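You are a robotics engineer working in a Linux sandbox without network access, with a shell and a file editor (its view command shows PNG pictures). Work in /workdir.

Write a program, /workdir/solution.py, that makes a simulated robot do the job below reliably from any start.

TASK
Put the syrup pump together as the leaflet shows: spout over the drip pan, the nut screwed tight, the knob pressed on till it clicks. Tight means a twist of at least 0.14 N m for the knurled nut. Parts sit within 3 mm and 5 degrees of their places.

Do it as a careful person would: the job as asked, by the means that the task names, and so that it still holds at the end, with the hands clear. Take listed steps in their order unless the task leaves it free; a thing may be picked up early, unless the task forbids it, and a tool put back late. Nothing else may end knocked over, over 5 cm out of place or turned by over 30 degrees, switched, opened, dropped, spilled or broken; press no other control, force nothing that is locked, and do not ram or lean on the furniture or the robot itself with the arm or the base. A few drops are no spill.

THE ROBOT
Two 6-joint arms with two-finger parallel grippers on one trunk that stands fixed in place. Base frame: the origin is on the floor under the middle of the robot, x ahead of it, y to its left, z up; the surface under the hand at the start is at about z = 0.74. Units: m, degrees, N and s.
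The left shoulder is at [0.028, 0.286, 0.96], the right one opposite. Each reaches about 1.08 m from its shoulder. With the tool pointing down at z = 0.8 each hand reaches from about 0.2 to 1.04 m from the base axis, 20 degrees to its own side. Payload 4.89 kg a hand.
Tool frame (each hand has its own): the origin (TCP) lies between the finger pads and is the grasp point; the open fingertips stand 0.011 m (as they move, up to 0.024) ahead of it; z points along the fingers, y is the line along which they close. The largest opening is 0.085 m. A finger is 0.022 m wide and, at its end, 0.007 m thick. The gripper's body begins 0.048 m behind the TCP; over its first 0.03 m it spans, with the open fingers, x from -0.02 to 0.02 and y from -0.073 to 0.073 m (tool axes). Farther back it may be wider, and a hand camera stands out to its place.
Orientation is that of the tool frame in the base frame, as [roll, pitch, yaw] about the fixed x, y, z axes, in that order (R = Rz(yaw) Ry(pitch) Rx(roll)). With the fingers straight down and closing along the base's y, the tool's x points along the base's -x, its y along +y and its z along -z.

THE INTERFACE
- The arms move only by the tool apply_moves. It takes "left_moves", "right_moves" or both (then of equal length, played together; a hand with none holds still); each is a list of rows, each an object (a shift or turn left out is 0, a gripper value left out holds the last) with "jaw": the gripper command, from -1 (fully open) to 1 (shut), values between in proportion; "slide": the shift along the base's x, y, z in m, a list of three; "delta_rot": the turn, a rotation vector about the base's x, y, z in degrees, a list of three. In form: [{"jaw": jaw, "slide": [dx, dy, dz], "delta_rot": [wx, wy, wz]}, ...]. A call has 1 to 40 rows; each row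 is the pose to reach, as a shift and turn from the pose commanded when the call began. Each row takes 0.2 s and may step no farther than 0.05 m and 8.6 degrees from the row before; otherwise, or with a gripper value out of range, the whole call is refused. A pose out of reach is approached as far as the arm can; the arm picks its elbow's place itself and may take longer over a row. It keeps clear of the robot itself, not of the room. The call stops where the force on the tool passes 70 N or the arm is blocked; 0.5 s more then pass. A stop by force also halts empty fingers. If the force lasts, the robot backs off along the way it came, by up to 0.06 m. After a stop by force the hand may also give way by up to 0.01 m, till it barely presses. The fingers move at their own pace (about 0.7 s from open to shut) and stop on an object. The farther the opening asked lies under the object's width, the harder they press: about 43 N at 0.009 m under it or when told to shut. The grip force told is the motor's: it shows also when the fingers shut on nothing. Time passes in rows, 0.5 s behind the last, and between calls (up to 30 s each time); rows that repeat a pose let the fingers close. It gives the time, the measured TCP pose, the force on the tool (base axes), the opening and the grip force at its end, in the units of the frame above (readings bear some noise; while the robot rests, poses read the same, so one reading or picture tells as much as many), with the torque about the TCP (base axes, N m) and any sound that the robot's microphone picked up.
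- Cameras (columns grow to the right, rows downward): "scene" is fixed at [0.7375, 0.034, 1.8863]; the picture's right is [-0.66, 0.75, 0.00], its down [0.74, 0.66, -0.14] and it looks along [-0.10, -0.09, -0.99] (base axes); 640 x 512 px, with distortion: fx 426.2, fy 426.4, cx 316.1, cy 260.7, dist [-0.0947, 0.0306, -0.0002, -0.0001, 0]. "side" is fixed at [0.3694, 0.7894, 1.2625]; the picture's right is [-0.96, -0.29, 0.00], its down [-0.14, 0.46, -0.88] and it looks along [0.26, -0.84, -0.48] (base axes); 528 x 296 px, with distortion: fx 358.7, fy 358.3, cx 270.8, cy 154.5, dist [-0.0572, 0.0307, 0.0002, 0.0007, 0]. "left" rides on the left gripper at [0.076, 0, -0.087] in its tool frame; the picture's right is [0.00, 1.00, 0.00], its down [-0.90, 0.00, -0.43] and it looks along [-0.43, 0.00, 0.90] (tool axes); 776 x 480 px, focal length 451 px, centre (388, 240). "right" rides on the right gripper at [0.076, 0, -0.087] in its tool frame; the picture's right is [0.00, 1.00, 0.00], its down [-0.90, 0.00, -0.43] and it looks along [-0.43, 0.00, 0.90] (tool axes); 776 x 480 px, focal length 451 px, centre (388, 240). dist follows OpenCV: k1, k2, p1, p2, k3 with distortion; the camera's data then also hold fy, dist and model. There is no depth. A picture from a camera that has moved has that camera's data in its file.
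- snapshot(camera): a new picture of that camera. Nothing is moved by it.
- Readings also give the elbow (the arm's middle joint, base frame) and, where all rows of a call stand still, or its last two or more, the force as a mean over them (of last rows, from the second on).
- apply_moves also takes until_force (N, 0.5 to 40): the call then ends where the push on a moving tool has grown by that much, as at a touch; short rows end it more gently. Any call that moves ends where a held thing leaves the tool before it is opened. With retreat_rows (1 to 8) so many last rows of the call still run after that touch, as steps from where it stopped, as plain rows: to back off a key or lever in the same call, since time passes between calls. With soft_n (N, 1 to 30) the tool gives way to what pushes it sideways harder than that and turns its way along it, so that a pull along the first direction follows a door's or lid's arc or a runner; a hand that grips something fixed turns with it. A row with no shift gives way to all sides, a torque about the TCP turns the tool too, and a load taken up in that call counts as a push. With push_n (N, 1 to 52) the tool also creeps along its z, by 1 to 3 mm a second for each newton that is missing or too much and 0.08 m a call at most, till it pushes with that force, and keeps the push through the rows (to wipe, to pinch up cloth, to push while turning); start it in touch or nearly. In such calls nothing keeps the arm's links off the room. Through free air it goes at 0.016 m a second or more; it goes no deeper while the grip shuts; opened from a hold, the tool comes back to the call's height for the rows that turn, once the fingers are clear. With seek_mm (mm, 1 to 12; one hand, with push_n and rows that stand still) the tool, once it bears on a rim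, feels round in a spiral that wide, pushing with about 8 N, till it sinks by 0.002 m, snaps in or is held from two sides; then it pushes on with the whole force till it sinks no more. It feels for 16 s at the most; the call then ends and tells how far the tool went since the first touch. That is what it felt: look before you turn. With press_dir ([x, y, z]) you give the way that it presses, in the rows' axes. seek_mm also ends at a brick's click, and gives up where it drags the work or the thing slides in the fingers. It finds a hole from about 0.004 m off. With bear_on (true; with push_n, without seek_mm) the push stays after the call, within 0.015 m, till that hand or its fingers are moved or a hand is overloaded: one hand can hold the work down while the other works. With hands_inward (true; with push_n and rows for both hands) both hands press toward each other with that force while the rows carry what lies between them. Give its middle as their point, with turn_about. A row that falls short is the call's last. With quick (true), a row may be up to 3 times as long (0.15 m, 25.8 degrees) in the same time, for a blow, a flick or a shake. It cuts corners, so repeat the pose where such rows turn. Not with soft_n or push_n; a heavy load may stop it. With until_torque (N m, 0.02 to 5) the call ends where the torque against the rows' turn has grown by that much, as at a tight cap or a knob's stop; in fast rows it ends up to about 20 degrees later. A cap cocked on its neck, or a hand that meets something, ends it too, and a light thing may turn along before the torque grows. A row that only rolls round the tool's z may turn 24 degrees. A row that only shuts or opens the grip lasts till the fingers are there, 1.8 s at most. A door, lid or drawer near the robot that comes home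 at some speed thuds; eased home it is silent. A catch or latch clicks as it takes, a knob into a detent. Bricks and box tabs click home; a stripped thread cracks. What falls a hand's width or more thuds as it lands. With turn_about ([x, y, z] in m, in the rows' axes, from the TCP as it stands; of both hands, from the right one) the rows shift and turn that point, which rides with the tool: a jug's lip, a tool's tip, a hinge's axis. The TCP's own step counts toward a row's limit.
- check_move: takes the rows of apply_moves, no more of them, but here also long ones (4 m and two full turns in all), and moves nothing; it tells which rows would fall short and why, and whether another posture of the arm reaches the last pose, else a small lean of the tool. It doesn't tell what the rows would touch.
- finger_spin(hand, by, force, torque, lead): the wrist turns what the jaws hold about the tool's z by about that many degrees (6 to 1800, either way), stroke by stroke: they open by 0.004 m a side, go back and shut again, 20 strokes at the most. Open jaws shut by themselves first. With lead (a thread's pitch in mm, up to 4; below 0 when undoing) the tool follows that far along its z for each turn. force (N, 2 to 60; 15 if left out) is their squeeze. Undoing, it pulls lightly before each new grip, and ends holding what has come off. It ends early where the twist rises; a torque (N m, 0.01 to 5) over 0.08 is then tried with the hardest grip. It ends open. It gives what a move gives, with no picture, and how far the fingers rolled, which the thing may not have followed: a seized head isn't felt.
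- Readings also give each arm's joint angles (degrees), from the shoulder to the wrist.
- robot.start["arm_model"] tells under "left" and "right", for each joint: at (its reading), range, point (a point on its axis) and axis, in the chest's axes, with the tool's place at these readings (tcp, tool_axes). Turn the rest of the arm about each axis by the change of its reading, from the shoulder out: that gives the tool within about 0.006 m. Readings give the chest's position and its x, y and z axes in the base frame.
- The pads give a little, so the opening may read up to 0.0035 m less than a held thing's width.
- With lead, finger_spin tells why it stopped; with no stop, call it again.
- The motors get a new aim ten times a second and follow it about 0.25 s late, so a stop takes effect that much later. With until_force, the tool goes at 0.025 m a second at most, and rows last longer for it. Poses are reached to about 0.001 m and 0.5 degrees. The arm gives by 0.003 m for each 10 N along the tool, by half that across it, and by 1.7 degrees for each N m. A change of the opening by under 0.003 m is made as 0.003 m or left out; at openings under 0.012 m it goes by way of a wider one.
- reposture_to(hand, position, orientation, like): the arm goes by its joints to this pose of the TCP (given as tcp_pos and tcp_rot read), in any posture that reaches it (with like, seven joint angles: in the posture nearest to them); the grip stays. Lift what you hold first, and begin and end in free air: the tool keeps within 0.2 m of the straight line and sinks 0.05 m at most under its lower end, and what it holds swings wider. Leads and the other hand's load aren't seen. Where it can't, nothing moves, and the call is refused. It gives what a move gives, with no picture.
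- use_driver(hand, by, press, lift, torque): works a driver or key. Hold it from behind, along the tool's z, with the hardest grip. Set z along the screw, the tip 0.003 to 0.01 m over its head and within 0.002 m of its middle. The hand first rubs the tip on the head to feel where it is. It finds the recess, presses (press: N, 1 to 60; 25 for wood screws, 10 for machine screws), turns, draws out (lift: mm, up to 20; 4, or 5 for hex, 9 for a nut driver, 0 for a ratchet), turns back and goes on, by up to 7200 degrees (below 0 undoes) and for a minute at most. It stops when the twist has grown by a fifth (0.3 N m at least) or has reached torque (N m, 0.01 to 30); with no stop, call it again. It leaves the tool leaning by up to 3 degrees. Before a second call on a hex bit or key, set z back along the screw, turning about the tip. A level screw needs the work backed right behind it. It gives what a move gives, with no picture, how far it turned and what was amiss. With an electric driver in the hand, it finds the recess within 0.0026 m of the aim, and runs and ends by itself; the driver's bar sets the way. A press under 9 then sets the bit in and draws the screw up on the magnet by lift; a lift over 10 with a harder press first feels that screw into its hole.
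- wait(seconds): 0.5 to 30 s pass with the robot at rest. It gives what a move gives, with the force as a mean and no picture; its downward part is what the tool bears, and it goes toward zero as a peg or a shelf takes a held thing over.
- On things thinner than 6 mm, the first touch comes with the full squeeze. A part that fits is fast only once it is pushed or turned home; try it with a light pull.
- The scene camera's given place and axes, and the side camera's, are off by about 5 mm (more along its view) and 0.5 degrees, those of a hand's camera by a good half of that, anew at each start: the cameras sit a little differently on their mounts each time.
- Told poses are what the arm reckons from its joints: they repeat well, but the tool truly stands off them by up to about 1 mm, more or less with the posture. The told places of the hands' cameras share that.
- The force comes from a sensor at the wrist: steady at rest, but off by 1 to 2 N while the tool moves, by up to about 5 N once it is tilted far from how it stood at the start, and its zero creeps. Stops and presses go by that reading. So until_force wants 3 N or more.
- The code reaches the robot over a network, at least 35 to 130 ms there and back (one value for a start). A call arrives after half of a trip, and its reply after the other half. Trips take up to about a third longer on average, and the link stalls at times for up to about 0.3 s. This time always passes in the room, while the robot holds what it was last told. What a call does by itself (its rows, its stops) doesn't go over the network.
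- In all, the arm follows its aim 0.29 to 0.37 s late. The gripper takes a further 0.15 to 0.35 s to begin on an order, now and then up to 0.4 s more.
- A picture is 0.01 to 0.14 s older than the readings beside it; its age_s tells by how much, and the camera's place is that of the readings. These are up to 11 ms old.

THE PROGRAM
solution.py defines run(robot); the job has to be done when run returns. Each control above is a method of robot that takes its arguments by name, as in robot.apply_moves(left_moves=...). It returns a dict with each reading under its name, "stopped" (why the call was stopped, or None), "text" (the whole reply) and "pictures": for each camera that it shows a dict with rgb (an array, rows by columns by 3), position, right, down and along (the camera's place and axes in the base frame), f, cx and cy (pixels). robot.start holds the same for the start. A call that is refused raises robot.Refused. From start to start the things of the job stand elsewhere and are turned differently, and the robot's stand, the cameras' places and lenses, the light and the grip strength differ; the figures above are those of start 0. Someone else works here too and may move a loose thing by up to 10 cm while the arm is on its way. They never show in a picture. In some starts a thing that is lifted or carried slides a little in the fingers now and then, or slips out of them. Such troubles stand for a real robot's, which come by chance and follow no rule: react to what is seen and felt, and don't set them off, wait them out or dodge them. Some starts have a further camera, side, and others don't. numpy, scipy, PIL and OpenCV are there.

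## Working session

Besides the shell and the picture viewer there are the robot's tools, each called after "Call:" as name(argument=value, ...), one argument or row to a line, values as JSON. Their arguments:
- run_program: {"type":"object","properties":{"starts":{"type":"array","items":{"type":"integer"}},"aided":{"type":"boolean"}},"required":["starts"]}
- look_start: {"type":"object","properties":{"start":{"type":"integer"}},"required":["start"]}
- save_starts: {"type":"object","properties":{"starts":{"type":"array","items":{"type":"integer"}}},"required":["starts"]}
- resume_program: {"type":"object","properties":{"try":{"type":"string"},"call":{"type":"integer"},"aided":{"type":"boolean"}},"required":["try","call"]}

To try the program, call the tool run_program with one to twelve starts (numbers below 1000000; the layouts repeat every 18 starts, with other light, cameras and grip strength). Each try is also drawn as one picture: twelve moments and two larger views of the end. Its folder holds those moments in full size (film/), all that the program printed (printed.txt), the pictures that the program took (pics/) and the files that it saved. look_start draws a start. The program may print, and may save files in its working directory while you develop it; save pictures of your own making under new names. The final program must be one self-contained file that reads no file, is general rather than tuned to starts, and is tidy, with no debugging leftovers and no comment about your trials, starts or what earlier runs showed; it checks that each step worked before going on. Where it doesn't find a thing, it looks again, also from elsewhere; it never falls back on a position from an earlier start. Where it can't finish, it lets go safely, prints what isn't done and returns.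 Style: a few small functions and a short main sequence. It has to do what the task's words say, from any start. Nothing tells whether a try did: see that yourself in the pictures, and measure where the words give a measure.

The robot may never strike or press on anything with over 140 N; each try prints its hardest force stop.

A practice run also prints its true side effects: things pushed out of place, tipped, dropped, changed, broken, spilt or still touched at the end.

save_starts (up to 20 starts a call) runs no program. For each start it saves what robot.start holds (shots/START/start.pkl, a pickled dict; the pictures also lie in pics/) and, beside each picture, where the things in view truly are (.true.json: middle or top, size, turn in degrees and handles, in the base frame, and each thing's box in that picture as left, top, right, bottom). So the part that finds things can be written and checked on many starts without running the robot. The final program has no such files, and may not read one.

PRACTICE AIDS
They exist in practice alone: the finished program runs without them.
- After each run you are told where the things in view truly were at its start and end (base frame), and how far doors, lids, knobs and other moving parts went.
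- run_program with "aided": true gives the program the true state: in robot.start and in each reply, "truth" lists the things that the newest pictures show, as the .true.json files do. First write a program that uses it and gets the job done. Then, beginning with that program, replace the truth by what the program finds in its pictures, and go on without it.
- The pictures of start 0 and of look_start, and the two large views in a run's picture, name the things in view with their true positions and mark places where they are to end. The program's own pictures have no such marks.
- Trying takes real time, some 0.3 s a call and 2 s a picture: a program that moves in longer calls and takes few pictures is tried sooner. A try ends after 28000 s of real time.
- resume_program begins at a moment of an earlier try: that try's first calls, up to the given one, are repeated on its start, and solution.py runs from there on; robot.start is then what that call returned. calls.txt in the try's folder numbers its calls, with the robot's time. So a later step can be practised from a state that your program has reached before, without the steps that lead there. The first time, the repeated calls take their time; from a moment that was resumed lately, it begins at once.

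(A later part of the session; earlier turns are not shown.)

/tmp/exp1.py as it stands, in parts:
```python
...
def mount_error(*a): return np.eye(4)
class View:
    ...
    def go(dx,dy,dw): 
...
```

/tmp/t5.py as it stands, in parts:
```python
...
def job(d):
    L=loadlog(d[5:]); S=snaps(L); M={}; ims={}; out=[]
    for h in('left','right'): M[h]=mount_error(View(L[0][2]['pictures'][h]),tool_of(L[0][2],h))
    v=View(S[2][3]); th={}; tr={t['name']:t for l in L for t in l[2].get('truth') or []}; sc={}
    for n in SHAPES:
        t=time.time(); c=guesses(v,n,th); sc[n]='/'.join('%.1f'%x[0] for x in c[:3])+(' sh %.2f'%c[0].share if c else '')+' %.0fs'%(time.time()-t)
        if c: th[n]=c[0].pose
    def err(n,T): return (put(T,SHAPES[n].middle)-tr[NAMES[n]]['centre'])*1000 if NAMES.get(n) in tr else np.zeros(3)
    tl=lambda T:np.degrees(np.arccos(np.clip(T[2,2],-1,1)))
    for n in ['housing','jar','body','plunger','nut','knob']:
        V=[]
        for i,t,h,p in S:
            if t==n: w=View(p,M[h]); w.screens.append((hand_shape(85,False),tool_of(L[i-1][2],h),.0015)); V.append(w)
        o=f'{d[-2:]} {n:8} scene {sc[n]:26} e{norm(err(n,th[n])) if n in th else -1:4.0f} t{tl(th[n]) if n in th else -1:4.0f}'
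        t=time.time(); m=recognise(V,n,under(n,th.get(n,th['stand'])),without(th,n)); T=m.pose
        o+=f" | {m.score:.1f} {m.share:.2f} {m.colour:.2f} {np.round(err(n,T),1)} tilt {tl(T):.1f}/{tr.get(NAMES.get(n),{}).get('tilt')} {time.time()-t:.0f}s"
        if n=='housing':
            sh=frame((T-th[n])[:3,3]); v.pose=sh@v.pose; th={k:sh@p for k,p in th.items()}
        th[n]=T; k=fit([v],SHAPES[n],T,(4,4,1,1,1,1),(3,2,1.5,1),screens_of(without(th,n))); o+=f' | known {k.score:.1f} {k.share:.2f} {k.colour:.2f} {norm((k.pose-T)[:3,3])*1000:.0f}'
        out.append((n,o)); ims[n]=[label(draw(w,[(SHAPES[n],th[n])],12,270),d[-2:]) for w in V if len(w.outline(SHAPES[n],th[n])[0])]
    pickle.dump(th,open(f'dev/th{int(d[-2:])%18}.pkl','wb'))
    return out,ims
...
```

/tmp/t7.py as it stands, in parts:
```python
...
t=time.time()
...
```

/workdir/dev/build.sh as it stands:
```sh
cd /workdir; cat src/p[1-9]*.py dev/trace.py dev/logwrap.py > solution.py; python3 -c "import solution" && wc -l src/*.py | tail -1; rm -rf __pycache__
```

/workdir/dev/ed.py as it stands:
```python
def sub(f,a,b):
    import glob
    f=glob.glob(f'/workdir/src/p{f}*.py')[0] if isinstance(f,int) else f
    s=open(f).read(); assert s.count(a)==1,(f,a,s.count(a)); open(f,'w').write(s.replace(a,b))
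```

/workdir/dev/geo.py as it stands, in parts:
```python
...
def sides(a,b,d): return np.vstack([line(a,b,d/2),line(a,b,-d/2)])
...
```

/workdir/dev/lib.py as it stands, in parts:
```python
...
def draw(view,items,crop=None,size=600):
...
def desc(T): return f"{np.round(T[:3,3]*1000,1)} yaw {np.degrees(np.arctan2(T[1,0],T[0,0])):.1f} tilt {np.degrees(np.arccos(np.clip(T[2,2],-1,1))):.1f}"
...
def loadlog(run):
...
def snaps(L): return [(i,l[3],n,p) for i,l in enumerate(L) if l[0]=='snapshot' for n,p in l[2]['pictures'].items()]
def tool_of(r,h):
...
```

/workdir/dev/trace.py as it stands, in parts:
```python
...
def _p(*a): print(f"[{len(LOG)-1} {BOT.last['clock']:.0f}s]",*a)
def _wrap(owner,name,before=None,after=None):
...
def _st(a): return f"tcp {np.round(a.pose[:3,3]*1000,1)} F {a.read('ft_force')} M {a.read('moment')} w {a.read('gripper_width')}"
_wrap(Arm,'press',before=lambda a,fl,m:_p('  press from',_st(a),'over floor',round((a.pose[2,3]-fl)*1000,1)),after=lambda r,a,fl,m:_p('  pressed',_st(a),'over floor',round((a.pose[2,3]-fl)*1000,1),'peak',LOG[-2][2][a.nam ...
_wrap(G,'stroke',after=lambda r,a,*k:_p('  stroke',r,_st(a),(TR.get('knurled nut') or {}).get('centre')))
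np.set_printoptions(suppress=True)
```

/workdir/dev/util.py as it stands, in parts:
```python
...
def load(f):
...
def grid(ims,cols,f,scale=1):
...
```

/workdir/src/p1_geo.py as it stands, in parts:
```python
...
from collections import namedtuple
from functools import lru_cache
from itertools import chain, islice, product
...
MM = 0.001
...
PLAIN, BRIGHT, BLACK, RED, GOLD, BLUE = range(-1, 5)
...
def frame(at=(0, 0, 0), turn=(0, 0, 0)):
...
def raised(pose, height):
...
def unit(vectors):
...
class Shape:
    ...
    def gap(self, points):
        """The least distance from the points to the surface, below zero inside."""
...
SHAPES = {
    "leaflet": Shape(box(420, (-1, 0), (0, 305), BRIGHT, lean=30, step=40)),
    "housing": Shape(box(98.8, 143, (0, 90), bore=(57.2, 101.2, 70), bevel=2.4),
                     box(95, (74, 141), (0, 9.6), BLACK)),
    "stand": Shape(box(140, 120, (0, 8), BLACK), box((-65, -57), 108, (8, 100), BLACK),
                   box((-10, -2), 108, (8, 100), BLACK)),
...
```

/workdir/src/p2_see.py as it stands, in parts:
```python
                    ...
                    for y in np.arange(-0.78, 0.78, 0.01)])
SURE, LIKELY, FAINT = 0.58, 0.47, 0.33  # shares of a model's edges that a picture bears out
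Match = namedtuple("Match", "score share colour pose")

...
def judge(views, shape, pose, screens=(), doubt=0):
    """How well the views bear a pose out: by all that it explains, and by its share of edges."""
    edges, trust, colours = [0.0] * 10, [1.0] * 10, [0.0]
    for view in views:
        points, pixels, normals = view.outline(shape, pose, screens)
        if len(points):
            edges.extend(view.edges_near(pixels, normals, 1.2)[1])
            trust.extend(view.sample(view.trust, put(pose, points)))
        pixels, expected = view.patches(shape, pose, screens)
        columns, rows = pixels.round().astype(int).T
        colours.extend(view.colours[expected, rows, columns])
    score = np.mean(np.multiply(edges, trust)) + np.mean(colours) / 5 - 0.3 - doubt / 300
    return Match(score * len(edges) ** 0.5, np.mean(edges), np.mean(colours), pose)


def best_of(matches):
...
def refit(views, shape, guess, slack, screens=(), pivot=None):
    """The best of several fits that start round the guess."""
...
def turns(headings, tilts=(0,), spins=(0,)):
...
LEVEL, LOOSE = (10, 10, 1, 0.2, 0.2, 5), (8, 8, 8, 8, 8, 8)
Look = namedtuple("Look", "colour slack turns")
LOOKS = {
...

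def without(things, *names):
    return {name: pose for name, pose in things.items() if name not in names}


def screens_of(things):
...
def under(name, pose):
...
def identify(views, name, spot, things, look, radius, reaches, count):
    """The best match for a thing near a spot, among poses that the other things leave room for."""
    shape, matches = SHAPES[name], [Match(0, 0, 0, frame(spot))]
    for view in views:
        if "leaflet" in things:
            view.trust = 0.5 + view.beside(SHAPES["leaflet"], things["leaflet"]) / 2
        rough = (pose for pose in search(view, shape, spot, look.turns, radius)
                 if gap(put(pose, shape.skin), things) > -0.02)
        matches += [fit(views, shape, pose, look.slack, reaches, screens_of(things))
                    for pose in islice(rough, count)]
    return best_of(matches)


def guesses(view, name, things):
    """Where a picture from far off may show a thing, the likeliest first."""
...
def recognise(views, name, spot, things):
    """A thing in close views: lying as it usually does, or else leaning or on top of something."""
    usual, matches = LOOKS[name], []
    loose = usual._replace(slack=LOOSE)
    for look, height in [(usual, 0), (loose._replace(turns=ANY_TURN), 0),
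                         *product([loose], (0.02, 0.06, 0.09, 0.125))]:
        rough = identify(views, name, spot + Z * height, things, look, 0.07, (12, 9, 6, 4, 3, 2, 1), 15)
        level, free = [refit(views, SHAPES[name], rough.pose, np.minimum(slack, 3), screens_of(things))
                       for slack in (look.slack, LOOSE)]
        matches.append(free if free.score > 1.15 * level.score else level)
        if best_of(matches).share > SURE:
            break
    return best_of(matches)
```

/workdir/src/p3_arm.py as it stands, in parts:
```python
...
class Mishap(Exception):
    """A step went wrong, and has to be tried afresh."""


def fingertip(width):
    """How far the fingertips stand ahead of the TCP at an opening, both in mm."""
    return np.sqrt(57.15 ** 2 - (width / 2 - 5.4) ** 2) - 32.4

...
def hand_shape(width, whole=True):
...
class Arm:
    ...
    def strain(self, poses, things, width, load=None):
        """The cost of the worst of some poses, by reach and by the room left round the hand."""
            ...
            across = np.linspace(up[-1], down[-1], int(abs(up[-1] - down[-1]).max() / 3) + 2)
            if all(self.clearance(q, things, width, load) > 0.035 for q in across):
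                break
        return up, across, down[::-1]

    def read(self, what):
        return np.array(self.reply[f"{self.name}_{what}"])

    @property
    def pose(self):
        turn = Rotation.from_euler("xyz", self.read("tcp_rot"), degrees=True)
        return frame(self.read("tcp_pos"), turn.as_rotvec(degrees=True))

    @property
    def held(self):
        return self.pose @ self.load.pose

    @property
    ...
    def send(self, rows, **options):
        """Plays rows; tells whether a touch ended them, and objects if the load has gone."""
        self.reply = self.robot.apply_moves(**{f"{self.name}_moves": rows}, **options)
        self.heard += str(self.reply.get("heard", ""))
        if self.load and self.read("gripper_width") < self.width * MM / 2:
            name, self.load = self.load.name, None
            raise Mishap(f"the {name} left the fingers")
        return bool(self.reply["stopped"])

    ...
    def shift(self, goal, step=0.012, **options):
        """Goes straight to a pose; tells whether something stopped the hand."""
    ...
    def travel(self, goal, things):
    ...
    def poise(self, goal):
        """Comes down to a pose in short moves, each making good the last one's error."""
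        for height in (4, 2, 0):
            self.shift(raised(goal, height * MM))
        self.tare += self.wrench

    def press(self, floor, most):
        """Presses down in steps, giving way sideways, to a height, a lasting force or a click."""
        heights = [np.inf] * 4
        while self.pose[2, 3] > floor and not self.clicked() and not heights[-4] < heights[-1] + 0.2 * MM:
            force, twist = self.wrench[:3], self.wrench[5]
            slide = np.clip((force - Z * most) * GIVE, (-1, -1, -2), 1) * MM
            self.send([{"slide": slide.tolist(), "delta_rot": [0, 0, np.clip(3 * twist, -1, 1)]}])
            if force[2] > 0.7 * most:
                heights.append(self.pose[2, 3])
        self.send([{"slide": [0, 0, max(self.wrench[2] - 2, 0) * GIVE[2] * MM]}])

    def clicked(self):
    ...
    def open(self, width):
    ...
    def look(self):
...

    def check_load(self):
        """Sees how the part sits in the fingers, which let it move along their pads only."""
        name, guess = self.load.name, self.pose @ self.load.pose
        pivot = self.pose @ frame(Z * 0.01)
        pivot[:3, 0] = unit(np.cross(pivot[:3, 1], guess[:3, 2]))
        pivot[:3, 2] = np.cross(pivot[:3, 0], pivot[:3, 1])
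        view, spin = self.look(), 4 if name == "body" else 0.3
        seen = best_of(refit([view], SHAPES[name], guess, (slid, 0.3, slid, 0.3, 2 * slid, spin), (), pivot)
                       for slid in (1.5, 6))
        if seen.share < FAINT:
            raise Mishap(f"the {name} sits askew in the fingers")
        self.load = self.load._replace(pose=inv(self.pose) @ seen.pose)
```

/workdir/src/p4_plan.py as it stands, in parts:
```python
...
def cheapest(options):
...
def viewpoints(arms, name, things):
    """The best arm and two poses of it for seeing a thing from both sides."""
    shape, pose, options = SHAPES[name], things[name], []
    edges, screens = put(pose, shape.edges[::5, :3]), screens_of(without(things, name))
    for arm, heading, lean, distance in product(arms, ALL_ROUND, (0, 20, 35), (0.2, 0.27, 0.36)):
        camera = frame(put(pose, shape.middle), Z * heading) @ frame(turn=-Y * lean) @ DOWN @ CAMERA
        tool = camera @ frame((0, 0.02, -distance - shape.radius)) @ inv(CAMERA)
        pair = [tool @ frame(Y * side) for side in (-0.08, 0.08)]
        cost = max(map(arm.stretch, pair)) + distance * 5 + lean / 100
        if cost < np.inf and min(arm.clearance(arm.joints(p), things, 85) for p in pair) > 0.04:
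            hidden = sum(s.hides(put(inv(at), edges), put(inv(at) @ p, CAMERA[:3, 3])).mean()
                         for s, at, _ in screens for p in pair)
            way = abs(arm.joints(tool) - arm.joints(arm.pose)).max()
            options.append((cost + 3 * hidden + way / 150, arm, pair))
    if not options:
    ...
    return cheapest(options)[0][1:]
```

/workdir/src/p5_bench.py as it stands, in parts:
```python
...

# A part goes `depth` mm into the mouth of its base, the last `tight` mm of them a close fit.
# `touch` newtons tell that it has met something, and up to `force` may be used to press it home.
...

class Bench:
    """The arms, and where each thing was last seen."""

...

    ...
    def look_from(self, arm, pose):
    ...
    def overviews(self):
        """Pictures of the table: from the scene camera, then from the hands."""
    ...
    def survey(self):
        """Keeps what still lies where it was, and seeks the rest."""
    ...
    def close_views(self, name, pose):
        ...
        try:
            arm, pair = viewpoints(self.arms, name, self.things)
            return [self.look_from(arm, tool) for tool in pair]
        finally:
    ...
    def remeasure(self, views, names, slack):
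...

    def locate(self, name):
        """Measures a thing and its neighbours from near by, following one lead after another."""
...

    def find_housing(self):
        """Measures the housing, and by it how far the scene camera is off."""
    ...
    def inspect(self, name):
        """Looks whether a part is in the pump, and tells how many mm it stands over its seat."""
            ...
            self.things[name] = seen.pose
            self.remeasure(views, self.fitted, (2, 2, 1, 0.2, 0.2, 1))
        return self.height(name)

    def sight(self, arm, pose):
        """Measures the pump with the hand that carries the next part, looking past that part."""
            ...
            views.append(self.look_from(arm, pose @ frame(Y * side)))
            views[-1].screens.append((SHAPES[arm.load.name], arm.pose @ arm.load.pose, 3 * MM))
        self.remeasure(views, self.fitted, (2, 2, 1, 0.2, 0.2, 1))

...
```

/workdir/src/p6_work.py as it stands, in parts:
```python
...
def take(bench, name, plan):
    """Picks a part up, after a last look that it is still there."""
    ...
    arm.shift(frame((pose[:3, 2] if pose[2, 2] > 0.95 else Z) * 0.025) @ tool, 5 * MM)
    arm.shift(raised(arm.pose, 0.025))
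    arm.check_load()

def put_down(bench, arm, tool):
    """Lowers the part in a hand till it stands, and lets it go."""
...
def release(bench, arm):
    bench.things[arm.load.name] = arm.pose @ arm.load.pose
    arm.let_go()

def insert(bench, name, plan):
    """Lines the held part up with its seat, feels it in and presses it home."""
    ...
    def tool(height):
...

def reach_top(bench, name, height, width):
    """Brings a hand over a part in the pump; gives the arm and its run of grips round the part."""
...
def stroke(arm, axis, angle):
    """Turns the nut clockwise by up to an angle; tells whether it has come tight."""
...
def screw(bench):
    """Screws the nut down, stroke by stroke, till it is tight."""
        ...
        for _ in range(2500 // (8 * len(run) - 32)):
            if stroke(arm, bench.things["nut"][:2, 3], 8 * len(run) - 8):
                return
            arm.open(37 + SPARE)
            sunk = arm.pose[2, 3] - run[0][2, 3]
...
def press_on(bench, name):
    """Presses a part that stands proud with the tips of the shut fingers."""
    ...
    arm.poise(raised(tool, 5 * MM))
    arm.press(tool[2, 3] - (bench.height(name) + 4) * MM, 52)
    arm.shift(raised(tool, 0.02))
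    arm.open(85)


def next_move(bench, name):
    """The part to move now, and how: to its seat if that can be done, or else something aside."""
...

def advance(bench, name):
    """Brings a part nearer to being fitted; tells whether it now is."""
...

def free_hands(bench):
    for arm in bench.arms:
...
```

```bash
cd /workdir && python3 - <<'E'
exec(open('/workdir/dev/ed.py').read())
def between(f,a,b,new):
    import glob
    f=glob.glob(f'/workdir/src/p{f}*.py')[0]; s=open(f).read(); i=s.index(a); j=s.index(b,i) if b else len(s); open(f,'w').write(s[:i]+new+s[j:])
open('dev/ed.py','a').write('''def between(f,a,b,new):
    import glob
    f=glob.glob(f'/workdir/src/p{f}*.py')[0]; s=open(f).read(); i=s.index(a); j=s.index(b,i) if b else len(s); open(f,'w').write(s[:i]+new+s[j:])
''')
# --- seeing
sub(2,'SURE, LIKELY, FAINT = 0.58, 0.47, 0.33','LIKELY, FAINT = 0.47, 0.33')
sub(2,'"score share colour pose"','"score share pose"')
sub(2,'np.mean(edges), np.mean(colours), pose)','np.mean(edges), pose)')
sub(2,'Match(0, 0, 0, frame(spot))','Match(0, 0, frame(spot))')
between(2,'Look = namedtuple','def without','''Look = namedtuple("Look", "colour sure slack turns")  # sure: a score that only the thing reaches
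LOOKS = {
    "leaflet": Look(BRIGHT, 9, LEVEL, turns(range(54, 127, 3))),
    "housing": Look(BLACK, 9, (10, 10, 1, 0.02, 0.02, 5), turns(range(45, 136, 5))),
    "stand": Look(BLACK, 7, LEVEL, turns(range(0, 360, 6))),
    "jar": Look(BRIGHT, 11, LEVEL, turns(range(0, 360, 8), (0, 90, 180), (0, 90))),
    "body": Look(BRIGHT, 7, LOOSE, turns(range(0, 360, 10), (0, 79), (0, 180))),
    "plunger": Look(BLUE, 5.5, LOOSE, turns(range(0, 360, 10), (3, 91))),
    "nut": Look(GOLD, 6, LEVEL, turns([0], (0, 180)) + turns(range(0, 360, 20), [90])),
    "knob": Look(RED, 6, LEVEL, turns([0], (0, 180)) + turns(range(0, 360, 20), [58])),
}


''')
sub(2,'if best_of(matches).share > SURE:','if best_of(matches).score > usual.sure:')
# --- arm
between(3,'    def check_load',None,'''    def check_load(self, things):
        """Sees how the part sits between the pads, and tells how many mm it has slid along them."""
        name, guess, pivot = self.load.name, self.held, self.pose @ frame(Z * 0.01)
        pivot[:3, 0] = unit(np.cross(pivot[:3, 1], guess[:3, 2]))
        pivot[:3, 2] = np.cross(pivot[:3, 0], pivot[:3, 1])
        view, spin = self.look(), 4 if name == "body" else 0.3
        seen = best_of(refit([view], SHAPES[name], guess, (slid, 0.3, slid, 0.3, 2 * slid, spin),
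                             screens_of(things), pivot) for slid in (1.5, 6))
        if seen.share < FAINT:
            raise Mishap(f"the {name} sits askew in the fingers")
        self.load = self.load._replace(pose=inv(self.pose) @ seen.pose)
        return norm((seen.pose - guess)[:3, 3]) / MM
''')
sub(3,'''    """A step went wrong, and has to be tried afresh."""
''','''    """A step went wrong, and has to be tried afresh."""


class Dropped(Mishap):
    """A part has slipped out of the fingers."""
''')
sub(3,'raise Mishap(f"the {name} left the fingers")','raise Dropped(f"the {name} left the fingers")')
# --- bench
between(5,'# A part goes','class Bench','''# A part goes `depth` mm into the mouth of its base; the last `tight` mm are a close fit, and
# within the last `safe` mm it may be let go. It is felt in with `touch` N and pressed with `force`.
Step = namedtuple("Step", "base mouth depth tight safe touch force spins")
STEPS = {
    "jar": Step("housing", (0, 0, 90), 70, 70, 40, 6, 8, (0, 180)),
    "body": Step("jar", (0, 0, 100), 84.4, 6, 3, 6, 6, [0]),
    "plunger": Step("body", (0, -20, 44.7), 64.7, 64.7, 59, 17, 25, ALL_ROUND),
    "nut": Step("plunger", (0, 0, 115), 62, 48, 40, 5, 3, ALL_ROUND),
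    "knob": Step("plunger", (0, 0, 115), 12, 12, 7, 6, 40, ALL_ROUND),
}


''')
between(5,'    def locate','    def find_housing','''    def sightings(self, name, known):
        """Follows one lead after another, and gives what close views show at each."""
        fresh = (match.pose for view in self.overviews() for match in guesses(view, name, self.things))
        tried = []
        for lead in chain(known, fresh):
            spot = under(name, lead)
            if all(norm(spot - other) > 0.03 for other in tried):
                tried.append(spot)
                views = self.close_views(name, lead)
                yield recognise(views, name, spot, self.things), views

    def locate(self, name):
        """Measures a thing and its neighbours from near by."""
        known, found = [self.things.pop(name)] if name in self.things else [], []
        for match, views in islice(self.sightings(name, known), 6):
            if match.score > 0.7 * LOOKS[name].sure:
                found.append((-match.score, match.pose, views))
            if match.score > LOOKS[name].sure:
                break
        if not found:
            raise Mishap(f"the {name} is nowhere to be seen")
        _, pose, views = cheapest(found)[0]
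        near = [other for other, place in without(self.things, *self.fitted).items()
                if gap(pose[None, :3, 3], {other: place}, 0.15) < 0]
        self.things[name] = pose
        self.remeasure(views, near, 6)

''')
sub(5,'''            arm, pair = viewpoints(self.arms, name, self.things)
            return [self.look_from(arm, tool) for tool in pair]''','''            return [self.look_from(*where) for where in viewpoints(self.arms, name, self.things)]''')
between(4,'            options.append((cost + 3 * hidden',None,'''            options.append((cost + 3 * hidden + way / 150, [(arm, p) for p in pair]))
    return cheapest(options)[0][1]
''')
sub(4,'shape, pose, options = SHAPES[name], things[name], []','shape, pose, options = SHAPES[name], things[name], [(np.inf, [])]')
sub(4,'"""The best arm and two poses of it for seeing a thing from both sides."""','"""Arm and pose for each of two views of a thing; none if it is out of reach."""')
sub(5,'''            self.remeasure(views, self.fitted, (2, 2, 1, 0.2, 0.2, 1))
        return''','''            self.remeasure(views, [STEPS[name].base], (2, 2, 1, 0.2, 0.2, 1))
        return''')
sub(5,'''arm.pose @ arm.load.pose, 3 * MM))
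        self.remeasure(views, self.fitted, (2, 2, 1, 0.2, 0.2, 1))''','''arm.held, 3 * MM))
        self.remeasure(views, [STEPS[arm.load.name].base], (2, 2, 1, 0.2, 0.2, 1))''')
# --- work
sub(6,'''    arm.shift(raised(arm.pose, 0.025))
    arm.check_load()''','''    arm.shift(raised(arm.pose, 0.025))
    arm.check_load(bench.things)''')
sub(6,'= arm.pose @ arm.load.pose','= arm.held')
between(6,'def insert','def reach_top','''def lower(bench, arm, seat, step):
    """Feels the held part into its seat; tells whether it is in far enough to be let go."""
    def height():
        return (arm.held - seat)[2, 3] / MM

    arm.check_load(bench.things)
    arm.shift(arm.holding(seat, step.depth + 8))
    if arm.shift(arm.holding(seat, step.tight + 8), 4 * MM, until_force=5):
        return False
    for _ in range(3):
        arm.poise(arm.holding(seat, step.tight + 4))
        if arm.check_load(bench.things) < 1.5:
            break
    arm.press(arm.holding(seat, step.tight - 7), step.touch)
    if height() > max(step.tight - 5, step.safe):
        arm.send([{"slide": [0, 0, 0]}] * 2, push_n=step.touch + 3, seek_mm=4, **DOWNWARD)
    arm.shift(raised(arm.pose, -max(height() - 3, 0) * MM), 2 * MM, until_force=step.touch)
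    return height() < step.safe


def insert(bench, name, plan):
    """Lines the held part up with its seat, lowers it and presses it home."""
    arm, step, spin = plan.arm, STEPS[name], inv(bench.seat(name)) @ plan.goal
    for _ in range(4):
        bench.sight(arm, arm.holding(plan.goal, step.depth + 45))
        seat = bench.seat(name) @ spin
        if arm.strain([arm.holding(seat, step.depth)], {}, arm.width) == np.inf:
            break
        arm.travel(arm.holding(seat, step.depth + 20), bench.things)
        if lower(bench, arm, seat, step):
            arm.press(arm.holding(seat, -3), step.force)
            return release(bench, arm)
        arm.shift(raised(arm.pose, (step.depth + 15) * MM - (arm.held - seat)[2, 3]), 4 * MM)
    raise Mishap(f"the {name} does not go in")


''')
sub(3,'''    @property
    def wrench(self):''','''    def holding(self, place, height):
        """The tool's pose that has the load so many mm over a place."""
        return raised(place @ inv(self.load.pose), height * MM)

    @property
    def wrench(self):''')
sub(3,'''        self.tare += self.wrench
''','''        self.tare, self.heard = self.tare + self.wrench, ""
''')
sub(3,'while self.pose[2, 3] > floor and not self.clicked() and not heights[-4] < heights[-1] + 0.2 * MM:','while self.pose[2, 3] > floor[2, 3] and heights[-1] <= heights[-4] - 0.3 * MM and not self.clicked():')
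sub(6,'arm.press(tool[2, 3] - (bench.height(name) + 4) * MM, 52)','arm.press(raised(tool, -(bench.height(name) + 4) * MM), 52)')
between(6,'def advance','def free_hands','''def fetch(bench, name):
    """Fits a loose part, or first moves what hinders that; tells whether it went to the pump."""
    bench.survey()
    bench.locate(name)
    mover, plan, to_seat = next_move(bench, name)
    take(bench, mover, plan)
    if to_seat:
        with suppress(Dropped):  # it may have fallen into its seat, which is looked at next
            insert(bench, name, plan)
    else:
        put_down(bench, plan.arm, plan.goal @ plan.grip)
    return to_seat


def advance(bench, name):
    """Does the next thing that a part needs; tells whether it is now seen to be fitted."""
    if bench.height(name) > (SEATED if name in ("jar", "body") else STEPS[name].depth):
        if not fetch(bench, name):
            return False
        fast = name != "nut"
    else:
        fast = screw(bench) if name == "nut" else press_on(bench, name)
    if name == "knob":
        fast = any(arm.clicked() for arm in bench.arms)
    return bool(bench.inspect(name) < SEATED and fast)


''')
sub(6,'''            if stroke(arm, bench.things["nut"][:2, 3], 8 * len(run) - 8):
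                return
''','''            if stroke(arm, bench.things["nut"][:2, 3], 8 * len(run) - 8):
                return True
''')
sub(6,'''    arm.shift(raised(tool, 0.02))
    arm.open(85)
''','''    arm.shift(raised(tool, 0.02))
    arm.open(85)
    return True
''')
sub(1,'from functools','from contextlib import suppress\nfrom functools')
E
cat > dev/logwrap.py <<'E'


import pickle, time, traceback, builtins
TAG=['']; LOG=[]; _run=run; _F=[]; HOOK=[]
def print(*a):
    if not _F: _F.append(open('trace.txt','w'))
    builtins.print(*a,file=_F[0],flush=True)
def _pack(o):
    c=dict(o); c['pictures']={n:dict(p,rgb=cv2.imencode('.jpg',p['rgb'],[1,97,cv2.IMWRITE_JPEG_SAMPLING_FACTOR,0x111111])[1]) for n,p in (o.get('pictures') or {}).items()}
    globals().get('TR',{}).update({t['name']:t for t in o.get('truth') or []})
    return c
class _Abort(Exception): pass
class _Robot:
    def __init__(s,r): s.r=r; s.start=r.start; s.Refused=r.Refused; s.last=r.start
    def __getattr__(s,name):
        def f(**k):
            if time.process_time()>800 or s.last['clock']>1700: raise _Abort()
            for h in HOOK: h(name,k)
            try: o=getattr(s.r,name)(**k)
            except s.Refused as e:
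                print('REFUSED',name,e); raise
            if 'left_tcp_pos' in o: s.last=o
            LOG.append((name,k,_pack(o),TAG[0])); n=f'[{len(LOG)-1} {TAG[0]}]'
            if o.get('stopped') and ' asked' not in o['stopped']: print(n,'STOPPED:',o['stopped'][:110])
            if 'seek_mm' in k: print(n,'SEEK',[l for l in o['text'].split('\n') if 'first touch' in l])
            if o.get('heard'): print(n,'HEARD:',o['heard'])
            for l in o.get('text','').split('\n'):
                if 'out of reach' in l: print(n,'SHORT',l[:200])
            return o
        return f
def run(robot):
    global BOT
    BOT=_Robot(robot); LOG.append(('start',{},_pack(robot.start),''))
    try: _run(BOT)
    except _Abort: print('ABORT')
    finally:
        pickle.dump(LOG,open('log.pkl','wb')); pickle.dump(globals().get('FITS'),open('fits.pkl','wb')); print('calls',len(LOG),'pictures',sum(l[0]=='snapshot' for l in LOG),'clock',BOT.last['clock'],'cpu',round(time.process_time()))
        builtins.print(open('trace.txt').read().split('\n')[-3][:100])
E
python3 - <<'E'
exec(open('/workdir/dev/ed.py').read())
f='/workdir/dev/trace.py'
s=open(f).read(); i=s.index("_wrap(Arm,'press'"); j=s.index("_wrap(G,'stroke'")
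s=s[:i]+'''_n0=[0]
def _pb(a,fl,m): _n0[:]=len(LOG),a.pose
def _pa(r,a,fl,m):
    pk=max((l[2][a.name+'_ft_force'] for l in LOG[_n0[0]:]),key=lambda f:f[2])
    _p(f'  press {m}N steps {len(LOG)-_n0[0]} over floor {(_n0[1]-fl)[2,3]*1000:.1f} -> {(a.pose-fl)[2,3]*1000:.1f} side {((a.pose-_n0[1])[:2,3]*1000).round(1)} peak {pk} end {a.wrench.round(2)}')
_wrap(Arm,'press',before=_pb,after=_pa)
_wrap(G,'lower',after=lambda r,b,a,seat,st:_p('  lower',r,((a.held-seat)[:3,3]*1000).round(1)))
'''+s[j:]
open(f,'w').write(s)
E
sh dev/build.sh; sed -i 's/ {m.colour:.2f}//; s/ {k.colour:.2f}//' /tmp/t5.py; cp /tmp/t5.py dev/t_vision.py; cp /tmp/t7.py dev/t_plan.py;  OMP_NUM_THREADS=1 OPENBLAS_NUM_THREADS=1 python3 dev/t_vision.py > /tmp/o5.txt 2>&1; cut -c1-150 /tmp/o5.txt | head -42; python3 - <<'E'
import pickle,glob,numpy as np
print([np.degrees(np.arctan2(*pickle.load(open(f,'rb'))['housing'][1::-1,0])).round(2) for f in sorted(glob.glob('/workdir/dev/th*.pkl'))])
E
```

```text
 1196 total
19 housing  scene 8.6/8.0/3.2 sh 0.63 1s     e   0 t   0 | 16.4 0.78 [0. 0. 0.] tilt 0.0/None 7s | known 7.6 0.67 1
30 housing  scene 7.0/2.1/2.0 sh 0.68 1s     e   0 t   0 | 13.3 0.74 [0. 0. 0.] tilt 0.0/None 8s | known 7.3 0.69 1
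18 housing  scene 8.5/8.5/8.2 sh 0.70 1s     e   0 t   0 | 13.5 0.72 [0. 0. 0.] tilt 0.0/None 6s | known 7.9 0.73 1
20 housing  scene 9.2/9.1/8.7 sh 0.73 1s     e   0 t   0 | 10.5 0.63 [0. 0. 0.] tilt 0.0/None 7s | known 8.8 0.71 1
21 housing  scene 9.8/9.5/9.4 sh 0.77 1s     e   0 t   0 | 12.0 0.72 [0. 0. 0.] tilt 0.0/None 7s | known 9.6 0.78 1
22 housing  scene 9.4/9.3/2.4 sh 0.75 1s     e   0 t   0 | 11.7 0.65 [0. 0. 0.] tilt 0.0/None 7s | known 9.4 0.75 1
23 housing  scene 9.6/2.6/2.5 sh 0.75 1s     e   0 t   0 | 10.9 0.70 [0. 0. 0.] tilt 0.0/None 7s | known 10.2 0.76 1
24 housing  scene 9.5/2.3/0.8 sh 0.70 1s     e   0 t   0 | 12.1 0.71 [0. 0. 0.] tilt 0.0/None 7s | known 8.2 0.71 1
26 housing  scene 8.9/8.7/1.4 sh 0.66 1s     e   0 t   0 | 10.8 0.66 [0. 0. 0.] tilt 0.0/None 7s | known 8.0 0.68 1
27 housing  scene 9.8/9.7/4.1 sh 0.80 1s     e   0 t   0 | 15.3 0.75 [0. 0. 0.] tilt 0.0/None 7s | known 9.8 0.81 1
28 housing  scene 7.2/7.1/1.9 sh 0.65 1s     e   0 t   0 | 10.7 0.65 [0. 0. 0.] tilt 0.0/None 7s | known 8.7 0.70 1
32 housing  scene 7.4/6.8/2.0 sh 0.71 1s     e   0 t   0 | 12.2 0.71 [0. 0. 0.] tilt 0.0/None 7s | known 7.8 0.73 0
33 housing  scene 8.1/7.7/3.0 sh 0.62 1s     e   0 t   0 | 9.1 0.58 [0. 0. 0.] tilt 0.0/None 7s | known 8.0 0.68 1
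35 housing  scene 9.2/9.2/3.6 sh 0.71 1s     e   0 t   0 | 12.1 0.70 [0. 0. 0.] tilt 0.0/None 7s | known 8.7 0.69 1
19 jar      scene 5.7/5.6/3.8 sh 0.73 2s     e   8 t   0 | 10.9 0.76 [-0.4 -0.9 -0.3] tilt 0.2/0 43s | known 3.7 0.54 0
30 jar      scene 9.2/9.0/3.6 sh 0.80 2s     e   1 t   0 | 12.1 0.67 [-1.1 -0.5  0. ] tilt 0.2/0 6s | known 9.1 0.80 2
18 jar      scene 9.3/9.2/4.1 sh 0.83 2s     e   5 t   0 | 12.4 0.74 [-1.5  1.  -0.6] tilt 0.0/0 5s | known 9.2 0.83 4
20 jar      scene 8.7/3.0/2.8 sh 0.79 3s     e   5 t   0 | 14.0 0.83 [-0.2 -0.   0.4] tilt 0.1/0 6s | known 9.1 0.82 5
21 jar      scene 8.9/8.8/3.9 sh 0.79 2s     e   6 t   0 | 12.6 0.73 [0.9 0.8 0.6] tilt 0.2/0 6s | known 7.6 0.71 4
22 jar      scene 7.9/7.9/7.8 sh 0.78 2s     e   1 t   0 | 11.5 0.70 [-1.3 -0.4  0.4] tilt 0.1/0 6s | known 8.0 0.80 2
23 jar      scene 9.1/9.1/3.3 sh 0.80 2s     e   4 t   0 | 12.5 0.73 [0.5 1.2 0.6] tilt 0.1/0 6s | known 9.0 0.81 2
24 jar      scene 8.9/8.8/3.5 sh 0.75 2s     e   3 t   0 | 13.7 0.80 [-0.1 -0.7  0.1] tilt 0.1/0 6s | known 8.9 0.76 3
26 jar      scene 9.2/9.2/2.1 sh 0.78 2s     e   4 t   0 | 14.5 0.83 [ 1.4 -0.7  0.7] tilt 0.1/0 6s | known 8.8 0.77 5
27 jar      scene 8.9/3.8/3.7 sh 0.79 2s     e   1 t   0 | 12.5 0.81 [ 0.3 -0.9  0.6] tilt 0.1/0 6s | known 9.0 0.80 1
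28 jar      scene 8.7/8.7/8.7 sh 0.75 2s     e   4 t   0 | 12.9 0.71 [-0.9 -1.2 -0. ] tilt 0.2/0 6s | known 9.1 0.80 3
32 jar      scene 8.8/8.7/3.3 sh 0.79 2s     e   4 t   0 | 13.6 0.81 [ 0.8 -1.  -0.2] tilt 0.1/0 6s | known 7.9 0.78 3
33 jar      scene 9.7/9.7/2.6 sh 0.84 2s     e   2 t   0 | 13.3 0.85 [ 0.1 -0.   0.3] tilt 0.1/0 6s | known 9.8 0.84 2
35 jar      scene 9.5/9.5/3.2 sh 0.79 2s     e   5 t   0 | 12.5 0.82 [-1.1 -1.1  0.3] tilt 0.2/0 6s | known 9.2 0.76 5
19 body     scene 6.9/6.9/6.3 sh 0.66 2s     e  11 t  79 | 10.9 0.69 [-2.6 -2.3  1.7] tilt 77.0/77 7s | known 4.1 0.51 0
30 body     scene 7.7/7.6/2.0 sh 0.83 3s     e   3 t  80 | 8.2 0.69 [-1.3  0.1 -0.4] tilt 79.3/79 8s | known 7.5 0.83 2
18 body     scene 8.7/8.7/2.3 sh 0.77 3s     e   8 t  81 | 12.5 0.73 [-1.3  2.5  1.5] tilt 79.3/79 7s | known 6.7 0.64 4
20 body     scene 8.2/3.2/2.1 sh 0.82 3s     e   6 t  80 | 11.1 0.72 [-0.8 -1.5 -1.1] tilt 78.9/79 7s | known 7.6 0.79 3
21 body     scene 9.5/9.5/9.5 sh 0.83 3s     e   7 t  80 | 15.6 0.84 [-1.1 -0.8  1.2] tilt 79.0/79 7s | known 5.3 0.60 2
22 body     scene 9.2/9.2/9.2 sh 0.82 3s     e   5 t  83 | 12.0 0.71 [-1.4 -1.7  0.1] tilt 79.2/79 7s | known 8.6 0.78 1
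23 body     scene 9.5/9.5/9.5 sh 0.84 3s     e   7 t  78 | 13.8 0.77 [-2.2 -2.6  0.8] tilt 77.7/77 7s | known 9.3 0.83 0
24 body     scene 9.3/9.3/2.2 sh 0.79 3s     e   5 t  79 | 13.6 0.78 [-1.8 -0.4 -0. ] tilt 78.6/79 8s | known 9.1 0.79 3
26 body     scene 9.1/9.0/1.9 sh 0.79 3s     e   2 t  80 | 11.4 0.69 [-0.3  0.6  1. ] tilt 78.7/79 9s | known 8.9 0.79 2
27 body     scene 6.9/3.0/2.2 sh 0.75 3s     e   3 t  77 | 11.9 0.75 [-2.  -0.4  0.2] tilt 79.5/79 7s | known 6.6 0.74 2
28 body     scene 9.0/9.0/2.1 sh 0.79 3s     e   4 t  74 | 13.3 0.74 [-0.  -3.1  1.2] tilt 71.0/71 8s | known 9.1 0.80 1
32 body     scene 6.7/5.9/2.0 sh 0.67 3s     e   3 t  76 | 13.2 0.78 [1.6 0.1 1.2] tilt 69.8/70 7s | known 8.9 0.80 3
33 body     scene 4.9/4.0/3.0 sh 0.64 3s     e  17 t   4 | 8.5 0.67 [ 0.6 -2.1 -0.3] tilt 8.1/8 7s | known 5.9 0.71 1
35 body     scene 3.4/2.7 sh 0.49 3s         e  56 t   2 | 2.5 0.39 [-18.5   7.7  14.2] tilt 76.7/70 66s | known 2.4 0.45 1
[np.float64(90.03), np.float64(90.14), np.float64(88.96), np.float64(89.88), np.float64(89.99), np.float64(90.84), np.float64(89.12), np.float64(88.9), np.float64(89.38), np.float64(90.2), np.float64(89.24), np.float64(89.0), np.float64(90.01), np.float64(90.35)]
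```

```bash
cd /workdir && cut -c1-150 /tmp/o5.txt | tail -42; cat > /tmp/a.py <<'E'
exec(open('/workdir/dev/lib.py').read())
def views(d,n):
    L=loadlog(d); S=snaps(L); M={h:mount_error(View(L[0][2]['pictures'][h]),tool_of(L[0][2],h)) for h in('left','right')}; V=[]
    for i,t,h,p in S:
        if t==n: w=View(p,M[h]); w.screens.append((hand_shape(85,False),tool_of(L[i-1][2],h),.0015)); V.append(w)
    return V
if __name__=='__main__':
  ims=[]
  for s,n in ((20,'housing'),(23,'housing'),(35,'body')):
    th=pickle.load(open(f'dev/th{s%18}.pkl','rb')); print(desc(th[n]))
    ims+=[draw(v,[(SHAPES[n],th[n])],40,760) for v in views(f'013_start{s}',n)]
  grid(ims,2,'pics/a.png')
E
python3 /tmp/a.py
```

```text
19 plunger  scene 2.3/2.3/1.7 sh 0.52 1s     e  10 t   4 | 4.8 0.51 [ -8.5 -21.2  15.4] tilt 9.2/9 41s | known -1.3 0.15 1
30 plunger  scene 3.0/1.7/1.4 sh 0.59 2s     e   9 t   4 | 7.8 0.63 [ 0.2 -1.1 -2.6] tilt 3.4/0 5s | known 1.5 0.43 1
18 plunger  scene 3.3/2.9/2.6 sh 0.53 2s     e 869 t   2 | -0.9 0.00 [-419.9  761.2   -7.5] tilt 0.0/0 37s | known 2.5 0.44 1
20 plunger  scene 2.5/2.5/2.4 sh 0.67 1s     e 428 t  91 | 1.6 0.51 [-25.4 350.1 -54.7] tilt 89.8/0 39s | known 2.1 0.58 3
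21 plunger  scene 2.6 sh 0.54 1s             e   9 t   5 | 8.1 0.68 [-1.4 -1.  -1.6] tilt 1.9/0 5s | known 1.8 0.46 0
22 plunger  scene 2.9/2.7/1.8 sh 0.63 1s     e   9 t   4 | 8.5 0.70 [ 0.4 -1.4 -0.4] tilt 1.3/0 5s | known 1.9 0.50 2
23 plunger  scene 2.0/2.0/2.0 sh 0.55 2s     e  16 t   5 | 7.0 0.61 [-0.9 -2.4 -1.5] tilt 10.3/9 5s | known 2.3 0.53 1
24 plunger  scene 3.0/2.8/2.7 sh 0.65 2s     e 493 t  91 | -0.9 0.00 [ 27.  489.1  -7.5] tilt 0.0/0 38s | known -0.2 0.28 0
26 plunger  scene 4.0/1.1/1.1 sh 0.65 2s     e   8 t   1 | 7.0 0.61 [-0.8 -0.9  0.2] tilt 1.3/0 5s | known 3.3 0.59 2
27 plunger  scene 2.8/2.8/2.7 sh 0.56 2s     e  57 t  92 | 8.8 0.71 [-1.3 -1.2 -0.7] tilt 1.3/0 5s | known 2.4 0.54 0
28 plunger  scene 3.7 sh 0.63 0s             e   9 t   1 | 7.9 0.66 [-1.2 -1.2 -1.8] tilt 0.9/0 5s | known 3.2 0.59 2
32 plunger  scene 3.3/1.9/1.4 sh 0.63 2s     e   7 t   2 | 6.3 0.57 [-0.7 -1.6 -2.3] tilt 0.5/0 5s | known 2.8 0.57 0
33 plunger  scene 3.2 sh 0.63 1s             e   9 t   2 | 7.2 0.63 [-0.3 -0.9 -1.8] tilt 0.9/0 5s | known 2.5 0.53 1
35 plunger  scene 2.8/2.6/1.4 sh 0.55 2s     e   7 t   4 | 9.0 0.72 [-0.8 -0.   0.6] tilt 0.9/0 5s | known 1.8 0.44 1
19 nut      scene 4.3/4.2 sh 0.71 1s         e   9 t   0 | 8.0 0.71 [-0.6 -0.3  0.1] tilt 0.0/0 4s | known 2.0 0.41 0
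30 nut      scene 4.4/4.4 sh 0.74 1s         e   2 t   0 | 7.1 0.70 [-0.4 -0.5 -0.3] tilt 0.0/0 4s | known 4.4 0.75 1
18 nut      scene 3.7/3.6 sh 0.72 1s         e   6 t   0 | 7.1 0.68 [-1.3  1.8 -0. ] tilt 0.0/0 4s | known 3.7 0.71 3
20 nut      scene 3.8/3.8/3.7 sh 0.71 1s     e   6 t   0 | 7.6 0.71 [0.7 1.2 0.9] tilt 0.0/0 4s | known 2.0 0.46 0
21 nut      scene 3.4/3.2 sh 0.64 1s         e   6 t   0 | 9.2 0.79 [1.1 0.4 0.3] tilt 0.0/0 4s | known 1.4 0.37 1
22 nut      scene 4.2 sh 0.72 0s             e   2 t   0 | 7.7 0.71 [-0.8 -1.2  0.1] tilt 0.0/0 4s | known 3.8 0.67 1
23 nut      scene 3.7/3.7 sh 0.70 1s         e   2 t   0 | 7.6 0.72 [0.8 2.7 0.6] tilt 0.0/0 4s | known 3.6 0.69 2
24 nut      scene 3.8/3.8 sh 0.69 1s         e   3 t   0 | 7.8 0.72 [-0.1  0.9  0.9] tilt 0.0/0 4s | known 3.7 0.67 2
26 nut      scene 3.9/3.9 sh 0.71 1s         e   6 t   0 | 8.2 0.75 [ 0.7 -0.6  1.1] tilt 0.0/0 4s | known 2.6 0.53 2
27 nut      scene 3.5/3.4 sh 0.70 1s         e   2 t   0 | 8.0 0.72 [-0.3 -0.7  0.4] tilt 0.0/0 4s | known 3.4 0.70 1
28 nut      scene 4.4/4.4 sh 0.72 1s         e   6 t   0 | 6.8 0.65 [ 0.3 -0.1  1. ] tilt 0.0/0 4s | known 2.6 0.48 2
32 nut      scene 3.8/3.8/3.8 sh 0.68 1s     e   2 t   0 | 8.4 0.77 [ 1.2 -0.3  0.8] tilt 0.0/0 4s | known 3.6 0.68 2
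33 nut      scene 4.3/4.1 sh 0.75 1s         e   3 t   0 | 7.9 0.74 [-0.7  1.   0.1] tilt 0.0/0 4s | known 3.9 0.72 2
35 nut      scene 3.7/3.6 sh 0.67 1s         e   3 t   0 | 7.9 0.73 [-0.4 -0.7  0.8] tilt 0.0/0 4s | known 3.4 0.65 3
19 knob     scene 4.0/4.0/2.4 sh 0.64 1s     e  14 t   0 | 7.6 0.68 [-1.7 -0.7 -0.3] tilt 0.0/0 4s | known 1.0 0.29 2
30 knob     scene 4.0 sh 0.71 0s             e   5 t   0 | 7.8 0.73 [-0.6 -0.3 -0.8] tilt 0.0/0 4s | known 3.6 0.67 5
18 knob     scene 3.9/0.9/0.9 sh 0.70 1s     e   8 t   0 | 8.1 0.73 [-0.2  0.4 -0.2] tilt 0.0/0 3s | known 1.8 0.41 2
20 knob     scene 3.9/1.3/1.1 sh 0.67 1s     e   4 t   0 | 7.8 0.70 [-2.1  0.9 -1.1] tilt 0.0/0 3s | known 3.8 0.67 1
21 knob     scene 3.6/2.0/1.4 sh 0.64 1s     e   3 t   0 | 8.5 0.76 [-1.1  0.4 -1.2] tilt 0.0/0 4s | known 3.9 0.66 2
22 knob     scene 3.7/3.7 sh 0.69 1s         e   3 t   0 | 8.5 0.76 [ 0.9 -0.4 -1. ] tilt 0.0/0 4s | known 3.7 0.67 3
23 knob     scene 4.1/1.8/1.1 sh 0.69 1s     e   4 t   0 | 8.3 0.75 [-2.  -0.8 -0.7] tilt 0.0/0 4s | known 3.9 0.69 1
24 knob     scene 3.8/1.7/1.6 sh 0.64 1s     e   7 t  58 | 8.1 0.72 [-0.6 -0.7 -0.7] tilt 0.0/0 4s | known 2.3 0.45 2
26 knob     scene 3.5/1.8/1.7 sh 0.61 1s     e   3 t  58 | 7.9 0.70 [-0.4 -1.2 -0.9] tilt 0.0/0 4s | known 3.1 0.61 1
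27 knob     scene 3.5/3.5/1.6 sh 0.59 1s     e   5 t  58 | 8.0 0.73 [-0.9 -0.5 -1.1] tilt 0.0/0 4s | known 3.5 0.65 1
28 knob     scene 4.7/1.3/1.3 sh 0.74 1s     e   2 t   0 | 8.0 0.72 [-1.7 -1.2 -1.3] tilt 0.0/0 4s | known 4.6 0.72 3
32 knob     scene 4.1/1.9/1.5 sh 0.63 1s     e   5 t  58 | 7.9 0.71 [-0.9 -0.5 -0.7] tilt 0.0/0 4s | known 4.0 0.67 1
33 knob     scene 3.8/1.8/1.6 sh 0.64 1s     e   2 t   0 | 7.2 0.65 [-0.8 -0.9 -1.2] tilt 0.0/0 4s | known 3.8 0.64 1
35 knob     scene 4.0/1.6/1.6 sh 0.67 1s     e   6 t   0 | 8.8 0.77 [-0.4  1.3 -0.4] tilt 0.0/0 4s | known 3.4 0.62 4
[ 768.5 -120.8  738.4] yaw 88.9 tilt 0.0
[769.5 -21.1 739. ] yaw 89.2 tilt 0.0
[ 841.  -146.2  804.1] yaw 26.5 tilt 76.7
```

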